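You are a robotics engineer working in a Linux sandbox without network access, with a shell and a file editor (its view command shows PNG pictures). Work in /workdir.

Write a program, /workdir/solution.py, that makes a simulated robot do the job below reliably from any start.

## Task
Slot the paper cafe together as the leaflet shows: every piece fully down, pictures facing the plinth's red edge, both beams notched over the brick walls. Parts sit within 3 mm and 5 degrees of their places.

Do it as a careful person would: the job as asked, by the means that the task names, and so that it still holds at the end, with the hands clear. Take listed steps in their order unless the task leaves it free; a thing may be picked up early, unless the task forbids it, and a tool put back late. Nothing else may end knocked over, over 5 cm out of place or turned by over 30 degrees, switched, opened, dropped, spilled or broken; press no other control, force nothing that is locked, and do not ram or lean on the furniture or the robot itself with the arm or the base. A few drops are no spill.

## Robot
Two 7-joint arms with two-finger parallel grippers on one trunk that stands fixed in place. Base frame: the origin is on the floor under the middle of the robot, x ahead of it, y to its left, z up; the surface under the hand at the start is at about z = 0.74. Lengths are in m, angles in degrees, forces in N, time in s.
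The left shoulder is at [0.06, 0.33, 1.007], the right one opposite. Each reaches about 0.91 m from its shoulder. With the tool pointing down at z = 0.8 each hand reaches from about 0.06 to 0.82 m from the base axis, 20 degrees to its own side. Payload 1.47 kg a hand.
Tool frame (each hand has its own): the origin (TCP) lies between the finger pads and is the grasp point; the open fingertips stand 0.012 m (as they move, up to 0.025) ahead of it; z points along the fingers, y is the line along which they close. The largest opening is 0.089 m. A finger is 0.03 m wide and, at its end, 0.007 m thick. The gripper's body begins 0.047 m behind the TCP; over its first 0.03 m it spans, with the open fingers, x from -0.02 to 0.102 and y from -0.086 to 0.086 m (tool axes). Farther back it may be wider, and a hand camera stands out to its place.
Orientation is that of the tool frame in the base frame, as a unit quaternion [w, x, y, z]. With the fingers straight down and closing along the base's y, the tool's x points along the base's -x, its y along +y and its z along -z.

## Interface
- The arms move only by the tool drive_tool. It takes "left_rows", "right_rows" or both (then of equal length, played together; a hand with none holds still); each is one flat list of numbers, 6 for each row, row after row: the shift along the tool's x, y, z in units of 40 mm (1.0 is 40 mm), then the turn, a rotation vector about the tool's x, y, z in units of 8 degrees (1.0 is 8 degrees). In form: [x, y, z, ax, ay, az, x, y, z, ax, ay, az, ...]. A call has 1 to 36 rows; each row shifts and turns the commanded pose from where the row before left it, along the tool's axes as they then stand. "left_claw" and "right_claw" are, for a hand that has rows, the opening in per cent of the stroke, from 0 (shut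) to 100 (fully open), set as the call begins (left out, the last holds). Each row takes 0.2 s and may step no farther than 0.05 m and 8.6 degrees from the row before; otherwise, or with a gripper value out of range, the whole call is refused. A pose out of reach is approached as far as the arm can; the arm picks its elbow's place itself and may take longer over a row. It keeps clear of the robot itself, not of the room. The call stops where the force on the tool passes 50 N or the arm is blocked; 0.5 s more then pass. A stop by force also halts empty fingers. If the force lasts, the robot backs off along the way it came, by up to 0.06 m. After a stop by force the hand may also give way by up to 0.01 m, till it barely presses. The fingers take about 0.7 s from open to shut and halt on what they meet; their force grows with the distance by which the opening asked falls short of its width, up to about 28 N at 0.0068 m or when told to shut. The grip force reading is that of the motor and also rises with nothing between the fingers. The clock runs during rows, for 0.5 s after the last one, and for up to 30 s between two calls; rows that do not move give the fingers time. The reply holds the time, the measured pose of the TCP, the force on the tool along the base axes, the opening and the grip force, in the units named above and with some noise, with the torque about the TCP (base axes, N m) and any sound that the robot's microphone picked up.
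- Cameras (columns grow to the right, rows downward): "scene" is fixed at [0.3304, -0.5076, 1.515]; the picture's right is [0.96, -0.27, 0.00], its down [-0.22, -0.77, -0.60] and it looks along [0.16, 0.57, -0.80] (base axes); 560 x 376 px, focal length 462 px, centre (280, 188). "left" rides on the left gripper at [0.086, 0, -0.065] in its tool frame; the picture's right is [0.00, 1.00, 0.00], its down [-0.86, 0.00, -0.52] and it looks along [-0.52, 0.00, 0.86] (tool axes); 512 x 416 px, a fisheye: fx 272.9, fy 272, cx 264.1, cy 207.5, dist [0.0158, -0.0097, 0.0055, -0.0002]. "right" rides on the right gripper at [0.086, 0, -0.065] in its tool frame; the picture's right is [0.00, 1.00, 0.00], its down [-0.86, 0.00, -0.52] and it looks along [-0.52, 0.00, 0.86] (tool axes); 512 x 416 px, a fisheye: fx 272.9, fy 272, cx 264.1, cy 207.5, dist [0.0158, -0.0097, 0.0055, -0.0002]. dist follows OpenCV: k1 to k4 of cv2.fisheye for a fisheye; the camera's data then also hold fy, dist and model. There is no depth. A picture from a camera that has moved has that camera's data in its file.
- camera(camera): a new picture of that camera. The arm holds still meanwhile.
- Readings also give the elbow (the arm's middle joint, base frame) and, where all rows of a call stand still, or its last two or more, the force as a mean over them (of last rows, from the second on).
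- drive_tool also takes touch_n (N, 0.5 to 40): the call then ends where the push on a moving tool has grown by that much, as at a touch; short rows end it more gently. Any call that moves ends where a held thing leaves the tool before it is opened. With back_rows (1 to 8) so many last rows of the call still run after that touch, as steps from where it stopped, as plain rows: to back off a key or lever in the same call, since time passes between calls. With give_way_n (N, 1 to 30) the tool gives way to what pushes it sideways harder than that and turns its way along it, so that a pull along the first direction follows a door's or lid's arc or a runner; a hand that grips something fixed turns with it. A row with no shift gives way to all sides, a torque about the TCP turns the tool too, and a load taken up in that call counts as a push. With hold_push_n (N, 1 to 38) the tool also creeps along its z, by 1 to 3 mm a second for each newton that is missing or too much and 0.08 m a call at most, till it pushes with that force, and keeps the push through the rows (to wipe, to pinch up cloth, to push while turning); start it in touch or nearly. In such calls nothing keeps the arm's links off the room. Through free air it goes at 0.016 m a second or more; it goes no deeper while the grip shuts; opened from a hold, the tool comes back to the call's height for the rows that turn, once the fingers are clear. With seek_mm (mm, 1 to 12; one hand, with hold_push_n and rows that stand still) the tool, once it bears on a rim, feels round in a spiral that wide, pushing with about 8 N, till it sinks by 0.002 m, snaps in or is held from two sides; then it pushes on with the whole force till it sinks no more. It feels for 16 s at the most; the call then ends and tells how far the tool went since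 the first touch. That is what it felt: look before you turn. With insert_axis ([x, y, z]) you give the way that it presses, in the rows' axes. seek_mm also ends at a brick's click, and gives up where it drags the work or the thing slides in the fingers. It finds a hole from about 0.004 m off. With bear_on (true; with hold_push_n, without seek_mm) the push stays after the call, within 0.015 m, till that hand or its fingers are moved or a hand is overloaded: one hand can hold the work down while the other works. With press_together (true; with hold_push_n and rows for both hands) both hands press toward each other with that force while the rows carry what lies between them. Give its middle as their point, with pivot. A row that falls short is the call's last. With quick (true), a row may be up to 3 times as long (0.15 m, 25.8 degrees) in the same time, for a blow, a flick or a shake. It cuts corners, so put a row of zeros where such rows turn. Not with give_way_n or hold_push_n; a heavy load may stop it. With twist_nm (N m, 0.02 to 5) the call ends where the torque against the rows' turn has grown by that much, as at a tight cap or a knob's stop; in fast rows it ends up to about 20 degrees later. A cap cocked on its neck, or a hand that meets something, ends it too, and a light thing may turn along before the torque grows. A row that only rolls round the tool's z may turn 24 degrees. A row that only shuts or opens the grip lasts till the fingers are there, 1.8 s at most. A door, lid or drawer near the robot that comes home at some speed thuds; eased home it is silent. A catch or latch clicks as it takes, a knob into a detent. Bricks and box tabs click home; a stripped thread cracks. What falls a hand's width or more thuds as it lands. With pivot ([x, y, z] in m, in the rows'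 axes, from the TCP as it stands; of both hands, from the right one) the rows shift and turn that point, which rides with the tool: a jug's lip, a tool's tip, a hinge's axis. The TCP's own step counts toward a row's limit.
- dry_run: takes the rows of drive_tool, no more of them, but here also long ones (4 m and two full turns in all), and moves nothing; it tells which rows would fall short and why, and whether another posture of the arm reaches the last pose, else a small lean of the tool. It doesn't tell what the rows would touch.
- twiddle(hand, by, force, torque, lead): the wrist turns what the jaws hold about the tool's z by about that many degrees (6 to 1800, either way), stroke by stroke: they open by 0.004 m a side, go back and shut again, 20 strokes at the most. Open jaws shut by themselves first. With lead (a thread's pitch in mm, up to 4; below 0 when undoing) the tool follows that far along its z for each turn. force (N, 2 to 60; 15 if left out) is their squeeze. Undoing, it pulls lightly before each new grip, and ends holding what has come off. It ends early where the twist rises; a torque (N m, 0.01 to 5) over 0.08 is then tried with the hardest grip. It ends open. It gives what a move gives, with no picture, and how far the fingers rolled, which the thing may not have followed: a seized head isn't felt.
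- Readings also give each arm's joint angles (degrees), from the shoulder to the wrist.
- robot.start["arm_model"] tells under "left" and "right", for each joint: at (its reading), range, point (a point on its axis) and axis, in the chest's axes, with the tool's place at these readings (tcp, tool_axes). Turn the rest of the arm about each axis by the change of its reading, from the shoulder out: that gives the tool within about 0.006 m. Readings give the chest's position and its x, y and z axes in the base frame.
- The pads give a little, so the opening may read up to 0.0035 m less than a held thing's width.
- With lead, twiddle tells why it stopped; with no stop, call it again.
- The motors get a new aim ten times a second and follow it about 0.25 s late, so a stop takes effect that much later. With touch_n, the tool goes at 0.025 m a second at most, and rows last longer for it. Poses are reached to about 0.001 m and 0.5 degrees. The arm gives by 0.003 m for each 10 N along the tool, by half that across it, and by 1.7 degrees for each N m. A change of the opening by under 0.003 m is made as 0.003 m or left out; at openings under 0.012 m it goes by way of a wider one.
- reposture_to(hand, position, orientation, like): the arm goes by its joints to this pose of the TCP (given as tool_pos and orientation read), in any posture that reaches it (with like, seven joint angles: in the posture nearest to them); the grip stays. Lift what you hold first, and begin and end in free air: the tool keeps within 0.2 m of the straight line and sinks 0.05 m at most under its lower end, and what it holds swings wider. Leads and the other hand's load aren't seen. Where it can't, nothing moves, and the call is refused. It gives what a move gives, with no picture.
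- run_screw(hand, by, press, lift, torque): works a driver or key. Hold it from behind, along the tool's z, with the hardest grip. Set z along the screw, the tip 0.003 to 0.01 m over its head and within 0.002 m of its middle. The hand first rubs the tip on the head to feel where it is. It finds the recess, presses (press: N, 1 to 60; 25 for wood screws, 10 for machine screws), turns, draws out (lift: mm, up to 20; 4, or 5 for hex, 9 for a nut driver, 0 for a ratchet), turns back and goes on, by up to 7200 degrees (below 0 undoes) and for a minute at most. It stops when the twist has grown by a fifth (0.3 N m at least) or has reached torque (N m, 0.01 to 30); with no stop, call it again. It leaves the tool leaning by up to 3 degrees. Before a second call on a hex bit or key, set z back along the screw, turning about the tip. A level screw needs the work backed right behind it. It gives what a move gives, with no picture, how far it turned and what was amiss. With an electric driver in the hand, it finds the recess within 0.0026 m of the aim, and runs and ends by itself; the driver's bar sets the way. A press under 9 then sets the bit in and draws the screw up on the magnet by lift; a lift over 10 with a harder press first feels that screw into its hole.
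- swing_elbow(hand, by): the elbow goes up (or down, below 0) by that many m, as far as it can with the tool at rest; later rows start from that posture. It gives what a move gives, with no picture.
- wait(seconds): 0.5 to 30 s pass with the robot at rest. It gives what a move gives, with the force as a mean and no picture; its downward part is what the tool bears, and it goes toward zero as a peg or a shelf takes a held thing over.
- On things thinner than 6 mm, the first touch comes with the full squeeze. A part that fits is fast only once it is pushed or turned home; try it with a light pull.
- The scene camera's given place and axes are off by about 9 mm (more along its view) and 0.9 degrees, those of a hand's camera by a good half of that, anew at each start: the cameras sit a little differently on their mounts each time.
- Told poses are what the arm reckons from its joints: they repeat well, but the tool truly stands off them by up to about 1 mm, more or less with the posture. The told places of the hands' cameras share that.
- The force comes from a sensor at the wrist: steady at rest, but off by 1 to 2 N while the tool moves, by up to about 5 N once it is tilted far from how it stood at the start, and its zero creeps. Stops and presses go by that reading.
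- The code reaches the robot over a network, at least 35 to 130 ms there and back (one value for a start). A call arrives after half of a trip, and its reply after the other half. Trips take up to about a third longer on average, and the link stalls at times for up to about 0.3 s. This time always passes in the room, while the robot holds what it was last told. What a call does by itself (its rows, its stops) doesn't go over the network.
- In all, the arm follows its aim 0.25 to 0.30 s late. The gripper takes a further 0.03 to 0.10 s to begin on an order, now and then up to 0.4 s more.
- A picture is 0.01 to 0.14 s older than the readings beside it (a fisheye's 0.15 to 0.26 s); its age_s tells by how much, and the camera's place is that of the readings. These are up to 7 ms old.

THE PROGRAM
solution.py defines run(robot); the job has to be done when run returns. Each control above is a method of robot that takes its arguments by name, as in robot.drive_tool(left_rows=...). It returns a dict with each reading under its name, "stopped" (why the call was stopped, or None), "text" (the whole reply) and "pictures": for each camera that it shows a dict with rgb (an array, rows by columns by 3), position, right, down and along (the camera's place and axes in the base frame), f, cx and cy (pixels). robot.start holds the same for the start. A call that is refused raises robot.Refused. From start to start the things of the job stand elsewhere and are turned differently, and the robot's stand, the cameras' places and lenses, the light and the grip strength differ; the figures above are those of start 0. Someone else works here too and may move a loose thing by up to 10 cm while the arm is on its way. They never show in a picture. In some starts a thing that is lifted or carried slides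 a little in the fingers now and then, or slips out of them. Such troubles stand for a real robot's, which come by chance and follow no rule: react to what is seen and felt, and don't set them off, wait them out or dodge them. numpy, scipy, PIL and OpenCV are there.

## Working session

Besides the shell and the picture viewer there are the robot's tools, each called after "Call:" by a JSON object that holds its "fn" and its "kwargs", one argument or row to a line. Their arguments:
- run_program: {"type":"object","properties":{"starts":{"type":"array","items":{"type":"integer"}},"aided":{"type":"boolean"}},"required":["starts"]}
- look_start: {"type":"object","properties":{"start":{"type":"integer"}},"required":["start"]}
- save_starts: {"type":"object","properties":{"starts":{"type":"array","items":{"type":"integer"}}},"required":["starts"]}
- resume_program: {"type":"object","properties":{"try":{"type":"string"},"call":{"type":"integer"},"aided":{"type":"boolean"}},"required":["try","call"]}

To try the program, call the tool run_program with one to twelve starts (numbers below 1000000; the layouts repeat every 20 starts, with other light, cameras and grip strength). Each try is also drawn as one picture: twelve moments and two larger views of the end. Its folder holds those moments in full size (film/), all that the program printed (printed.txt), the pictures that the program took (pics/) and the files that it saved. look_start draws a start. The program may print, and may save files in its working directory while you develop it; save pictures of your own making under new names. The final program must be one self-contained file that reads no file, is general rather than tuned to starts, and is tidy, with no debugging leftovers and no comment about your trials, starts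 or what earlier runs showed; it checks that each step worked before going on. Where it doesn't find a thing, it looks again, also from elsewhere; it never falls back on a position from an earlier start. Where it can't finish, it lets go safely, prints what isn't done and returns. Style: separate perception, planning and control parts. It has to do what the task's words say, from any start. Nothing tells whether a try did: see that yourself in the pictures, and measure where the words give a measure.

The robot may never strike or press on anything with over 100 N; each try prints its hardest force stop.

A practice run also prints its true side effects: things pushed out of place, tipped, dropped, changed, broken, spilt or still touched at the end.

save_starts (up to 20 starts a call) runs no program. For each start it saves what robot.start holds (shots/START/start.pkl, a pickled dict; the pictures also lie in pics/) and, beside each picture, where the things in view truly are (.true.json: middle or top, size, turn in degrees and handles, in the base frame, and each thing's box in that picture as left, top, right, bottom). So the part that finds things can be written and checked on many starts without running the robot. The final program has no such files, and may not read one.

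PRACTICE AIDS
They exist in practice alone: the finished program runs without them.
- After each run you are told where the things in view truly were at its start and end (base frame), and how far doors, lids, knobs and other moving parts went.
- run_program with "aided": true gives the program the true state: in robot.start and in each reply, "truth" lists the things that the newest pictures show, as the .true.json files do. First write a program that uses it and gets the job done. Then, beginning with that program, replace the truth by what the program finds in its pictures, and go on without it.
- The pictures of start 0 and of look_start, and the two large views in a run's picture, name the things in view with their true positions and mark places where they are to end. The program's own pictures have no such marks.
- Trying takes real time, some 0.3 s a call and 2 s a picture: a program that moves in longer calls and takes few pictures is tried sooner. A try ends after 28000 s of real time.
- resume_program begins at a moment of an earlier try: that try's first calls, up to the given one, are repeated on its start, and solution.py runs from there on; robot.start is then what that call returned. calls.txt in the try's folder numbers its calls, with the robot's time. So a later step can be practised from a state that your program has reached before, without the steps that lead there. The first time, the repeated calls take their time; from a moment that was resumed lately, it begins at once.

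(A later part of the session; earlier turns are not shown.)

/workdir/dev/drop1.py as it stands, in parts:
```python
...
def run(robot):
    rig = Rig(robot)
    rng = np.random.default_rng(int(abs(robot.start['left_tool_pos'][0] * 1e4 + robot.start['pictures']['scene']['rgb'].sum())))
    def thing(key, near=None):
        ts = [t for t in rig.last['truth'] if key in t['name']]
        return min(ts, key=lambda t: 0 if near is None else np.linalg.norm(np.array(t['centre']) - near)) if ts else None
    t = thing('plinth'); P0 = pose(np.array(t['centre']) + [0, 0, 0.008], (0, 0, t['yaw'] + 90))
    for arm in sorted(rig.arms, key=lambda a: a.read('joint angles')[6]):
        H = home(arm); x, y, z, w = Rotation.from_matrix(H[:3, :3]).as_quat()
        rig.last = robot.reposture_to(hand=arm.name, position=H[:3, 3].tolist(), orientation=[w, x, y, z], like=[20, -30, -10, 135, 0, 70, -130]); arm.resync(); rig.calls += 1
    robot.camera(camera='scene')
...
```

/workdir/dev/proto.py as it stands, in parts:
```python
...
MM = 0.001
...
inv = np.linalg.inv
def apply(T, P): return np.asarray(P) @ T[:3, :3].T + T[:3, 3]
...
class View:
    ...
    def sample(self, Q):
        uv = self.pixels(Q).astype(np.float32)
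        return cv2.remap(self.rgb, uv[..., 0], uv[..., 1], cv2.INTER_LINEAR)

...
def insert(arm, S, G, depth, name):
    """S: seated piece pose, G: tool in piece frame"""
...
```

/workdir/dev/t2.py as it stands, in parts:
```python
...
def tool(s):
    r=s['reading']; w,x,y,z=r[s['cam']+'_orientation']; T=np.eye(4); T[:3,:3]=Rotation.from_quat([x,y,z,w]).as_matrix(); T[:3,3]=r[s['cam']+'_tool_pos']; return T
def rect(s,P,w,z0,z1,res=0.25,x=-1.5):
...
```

View /workdir/view/drop14.png

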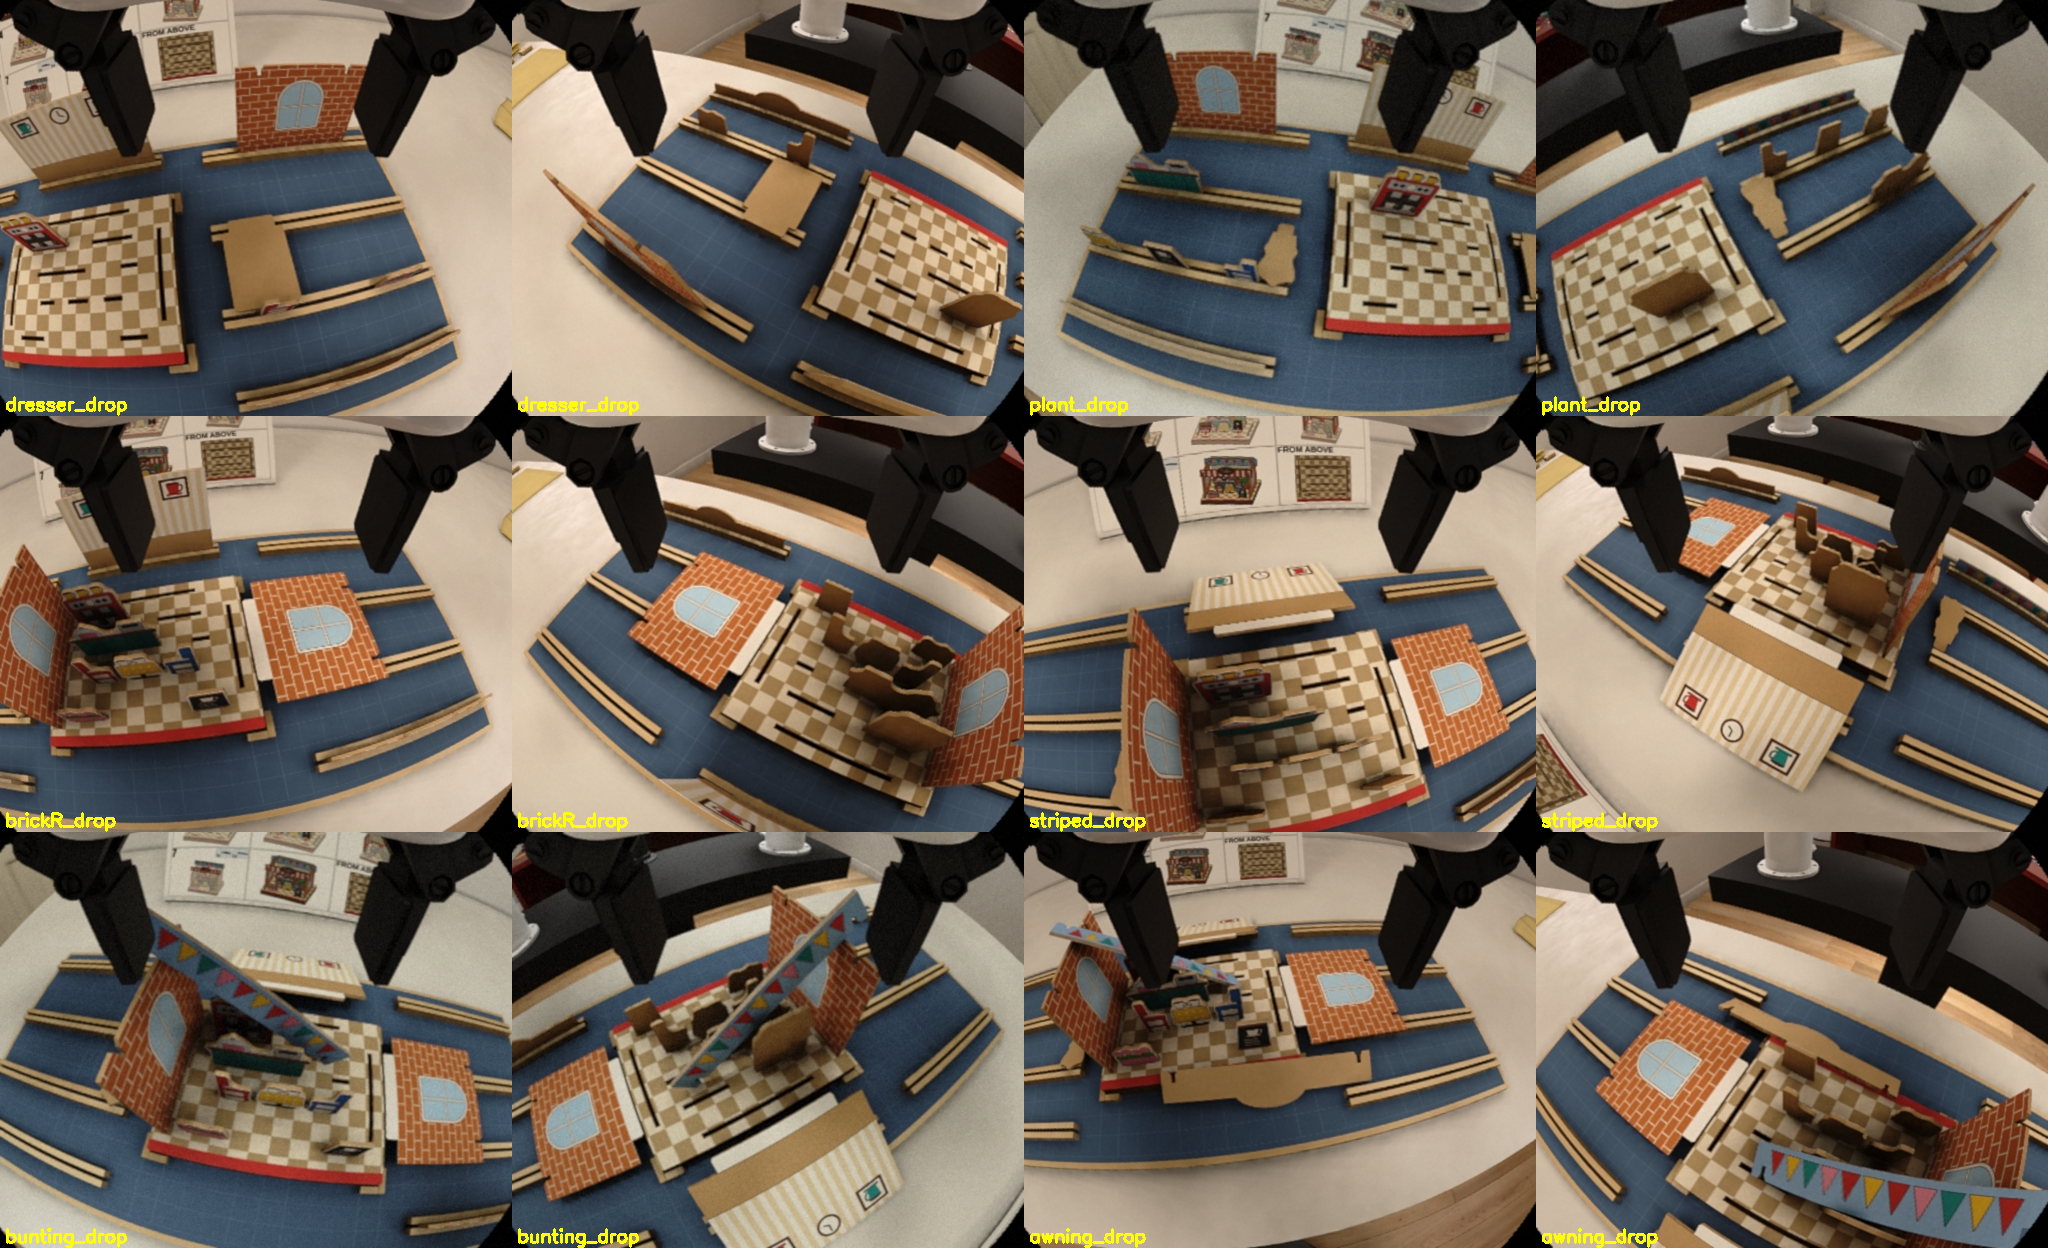

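View /workdir/view/drop9.png

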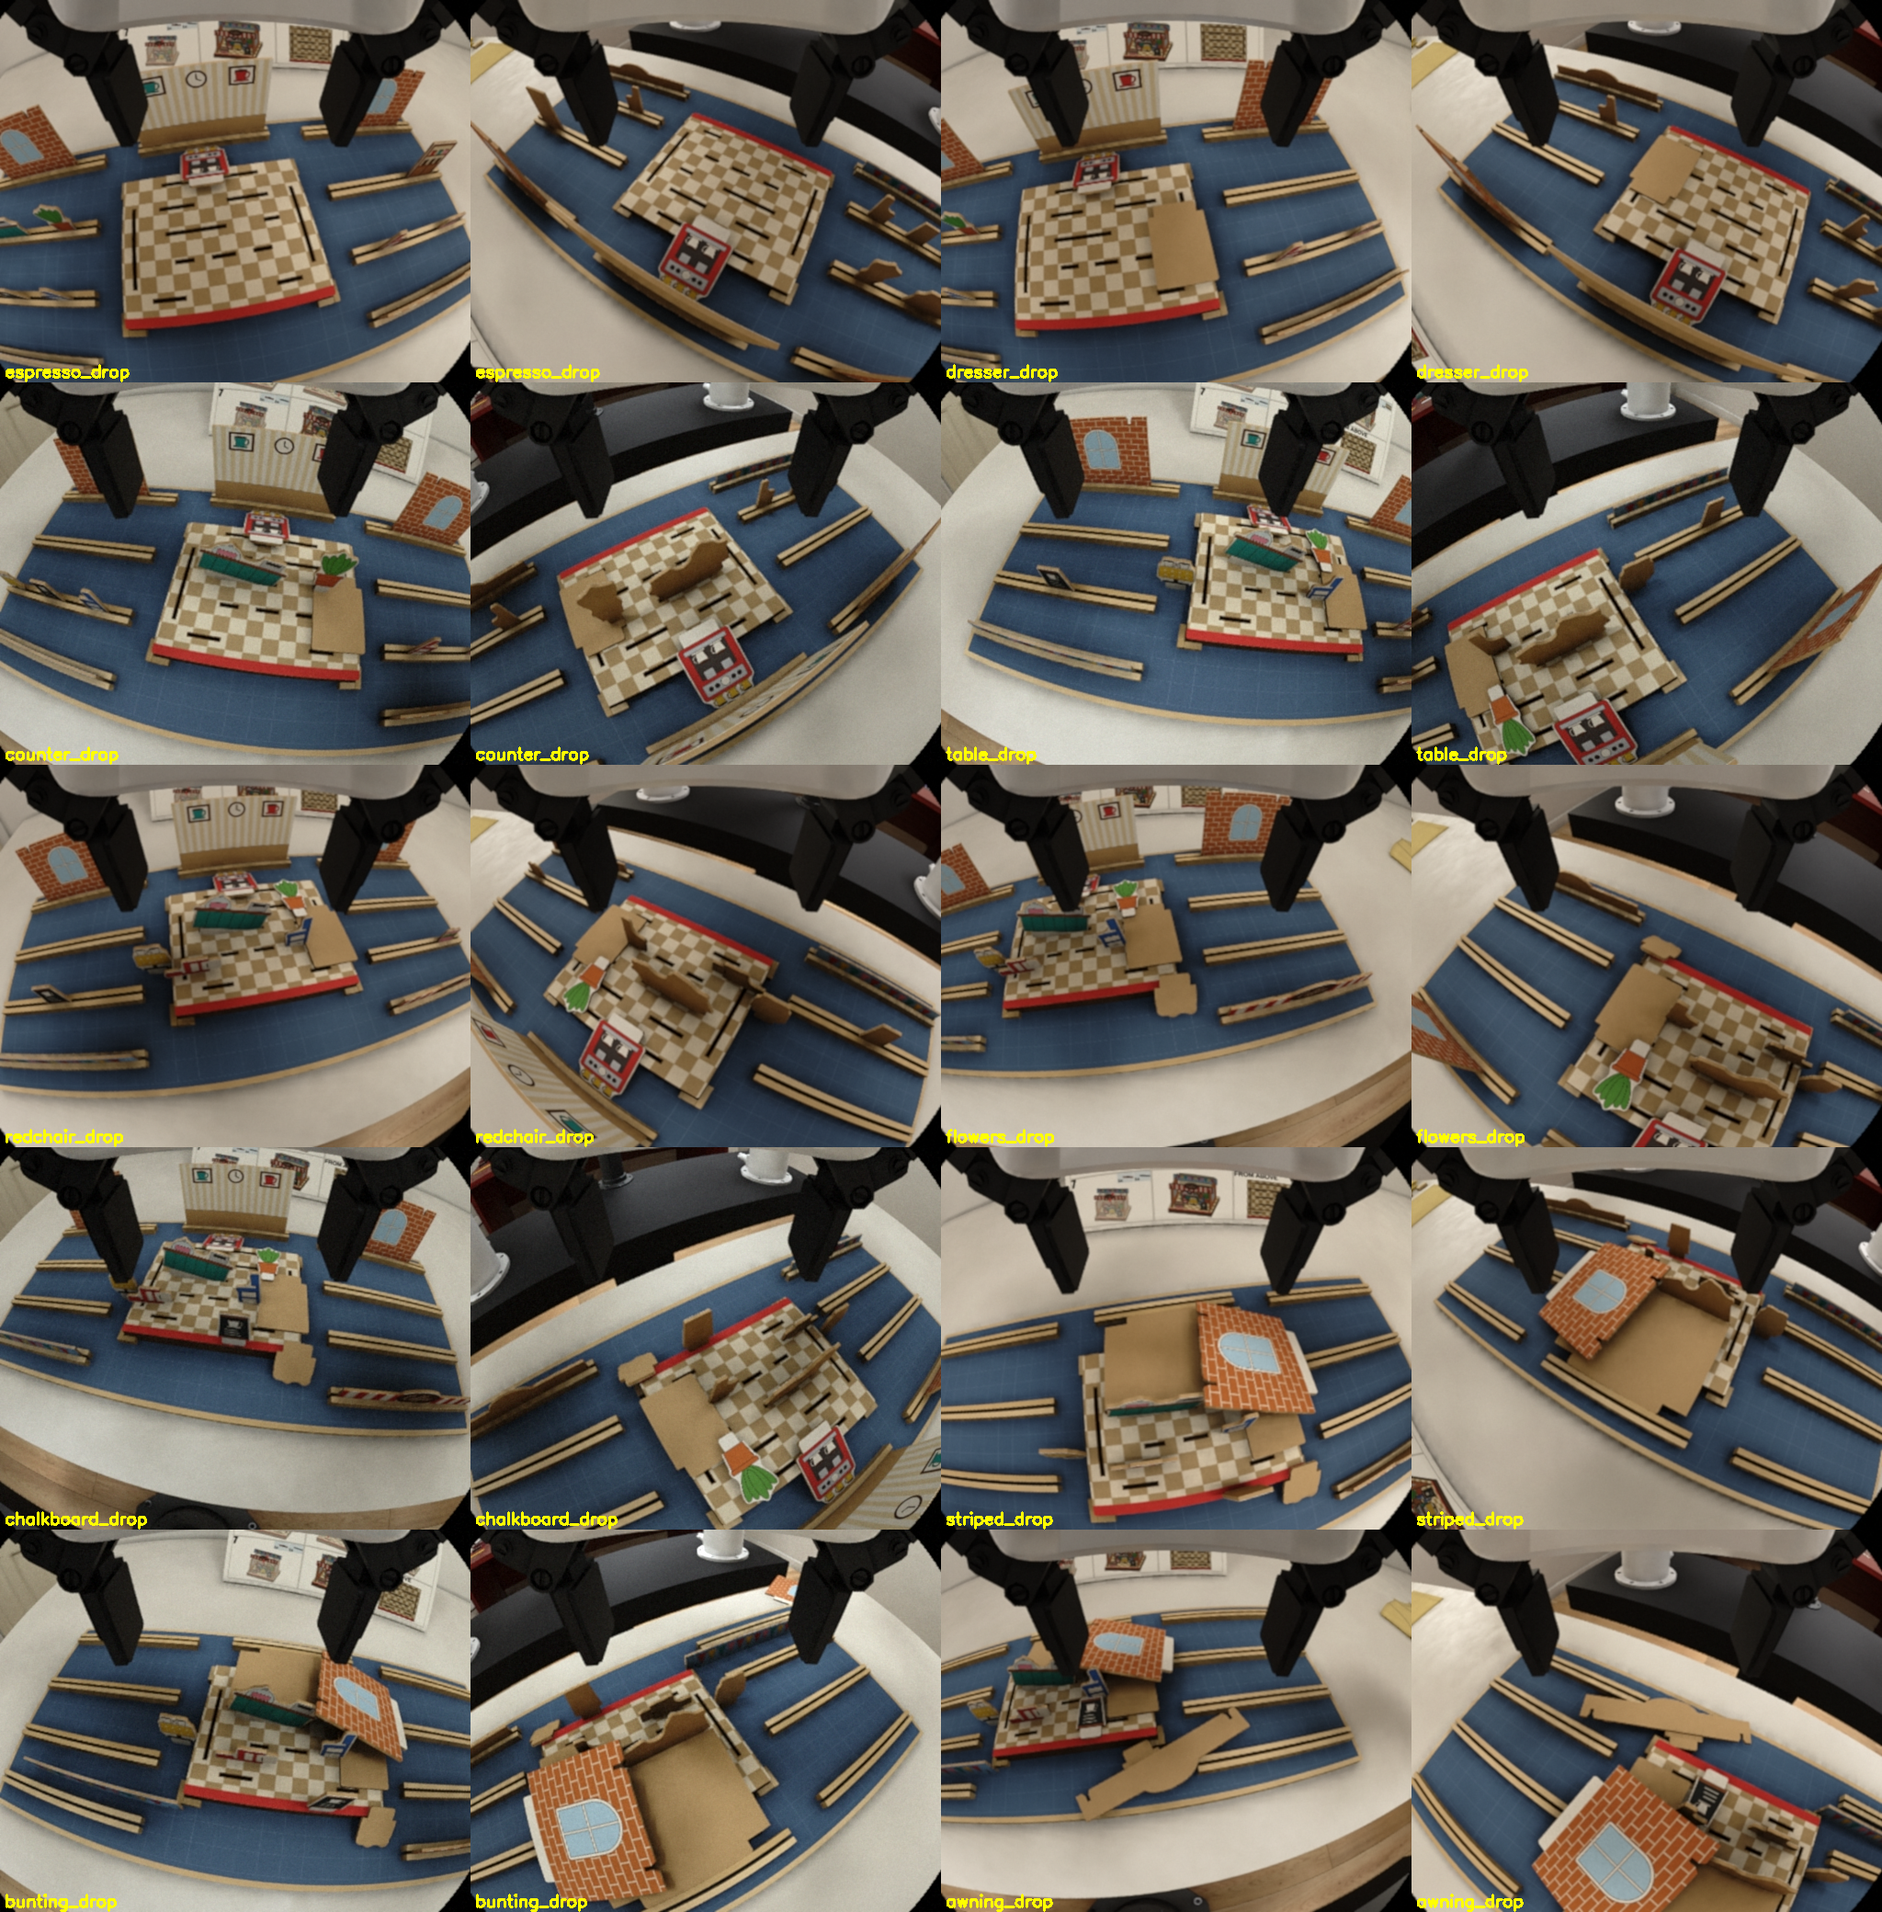

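```bash
cd /workdir; cat > dev/t9.py <<'E'
import sys; sys.path.insert(0,'dev')
from proto import *
ims=[cv2.imread(f'runs/012_start15/pics/{n:03d}_right.png') for n in (25,27,30,32,34,37)]
cv2.imwrite('view/c15.png',np.vstack([np.hstack(ims[:3]),np.hstack(ims[3:])]))
S=pickle.load(open('runs/012_start14/shots.pkl','rb'))
def tool(s,h):
    r=s['reading']; w,x,y,z=r[h+'_orientation']; T=np.eye(4); T[:3,:3]=Rotation.from_quat([x,y,z,w]).as_matrix(); T[:3,3]=r[h+'_tool_pos']; return T
out=[]
for i,s in enumerate([s for s in S if s['tag']=='grip']):
    v=View(s,tool(s,'right')); C=v.tool@s['X']; L=tool(s,'left'); res=0.5
    a=np.arange(-130,130,res); z=np.arange(-170,40,res); A,Z=np.meshgrid(a,z)
    G=np.stack([np.zeros_like(A)-15,A,Z],-1) if i<5 else np.stack([A,np.zeros_like(A),Z],-1)
    print(i,apply(inv(L),C[:3,3])*1000,s['reading']['left_finger_gap'])
    im=v.sample(apply(inv(C)@L,G*MM)).copy(); im=(255*(im/255.)**0.55).astype(np.uint8)
    for k in range(-120,130,20):
        x=int((k+130)/res); cv2.line(im,(x,0),(x,419),(0,255,255) if k else (255,0,0),1); cv2.putText(im,str(k),(x-12,415),0,0.35,(255,0,0))
    for k in range(-160,40,20):
        y=int((k+170)/res); cv2.line(im,(0,y),(519,y),(0,255,255) if k else (255,0,0),1); cv2.putText(im,str(k),(0,y-2),0,0.35,(255,0,0))
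    out.append(im)
out.append(np.zeros_like(out[0]))
cv2.imwrite('view/grip.png',np.vstack([np.hstack(out[:4]),np.hstack(out[4:])])[...,::-1])
E
python dev/t9.py; tail -5 runs/012_start15/calls.txt | cut -c1-300; head -c 3000 runs/012_start14/printed.txt | grep -o "'text': '[^']*'"; grep -o "'text': ['\"][^{]*" runs/012_start14/printed.txt | cut -c1-500
```

```text
0 [-273.9    -4.69  -93.67] 0.0
1 [-276.36   -6.36  -90.51] 0.0109
2 [-275.4    -3.75  -90.42] 0.0267
3 [-274.91   -4.55  -90.32] 0.0527
4 [-274.91   -4.55  -90.42] 0.0887
5 [ -5.89 273.83 -92.86] 0.0
6 [ -5.89 273.83 -92.86] 0.0887
28 36.7 s camera
29 38.6 s drive_tool
30 38.6 s camera
31 40.9 s drive_tool
32 40.9 s camera
'text': 'every row is in reach'
'text': 'left hand would fall short: row 1 (row 1: the arm is stretched; short by 0.372 m and 0.0 degrees; no clear posture reaches the last pose from here)'
'text': 'every row is in reach', 'every row is in reach': '', 'truth': [
'text': 'left hand would fall short: row 1 (row 1: the arm is stretched; short by 0.372 m and 0.0 degrees; no clear posture reaches the last pose from here)', 'left hand would fall short': 'row 1 (row 1: the arm is stretched; short by 0.372 m and 0.0 degrees; no clear posture reaches the last pose from here)', 'truth': [
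'text': 'every row is in reach', 'every row is in reach': '', 'truth': [
```

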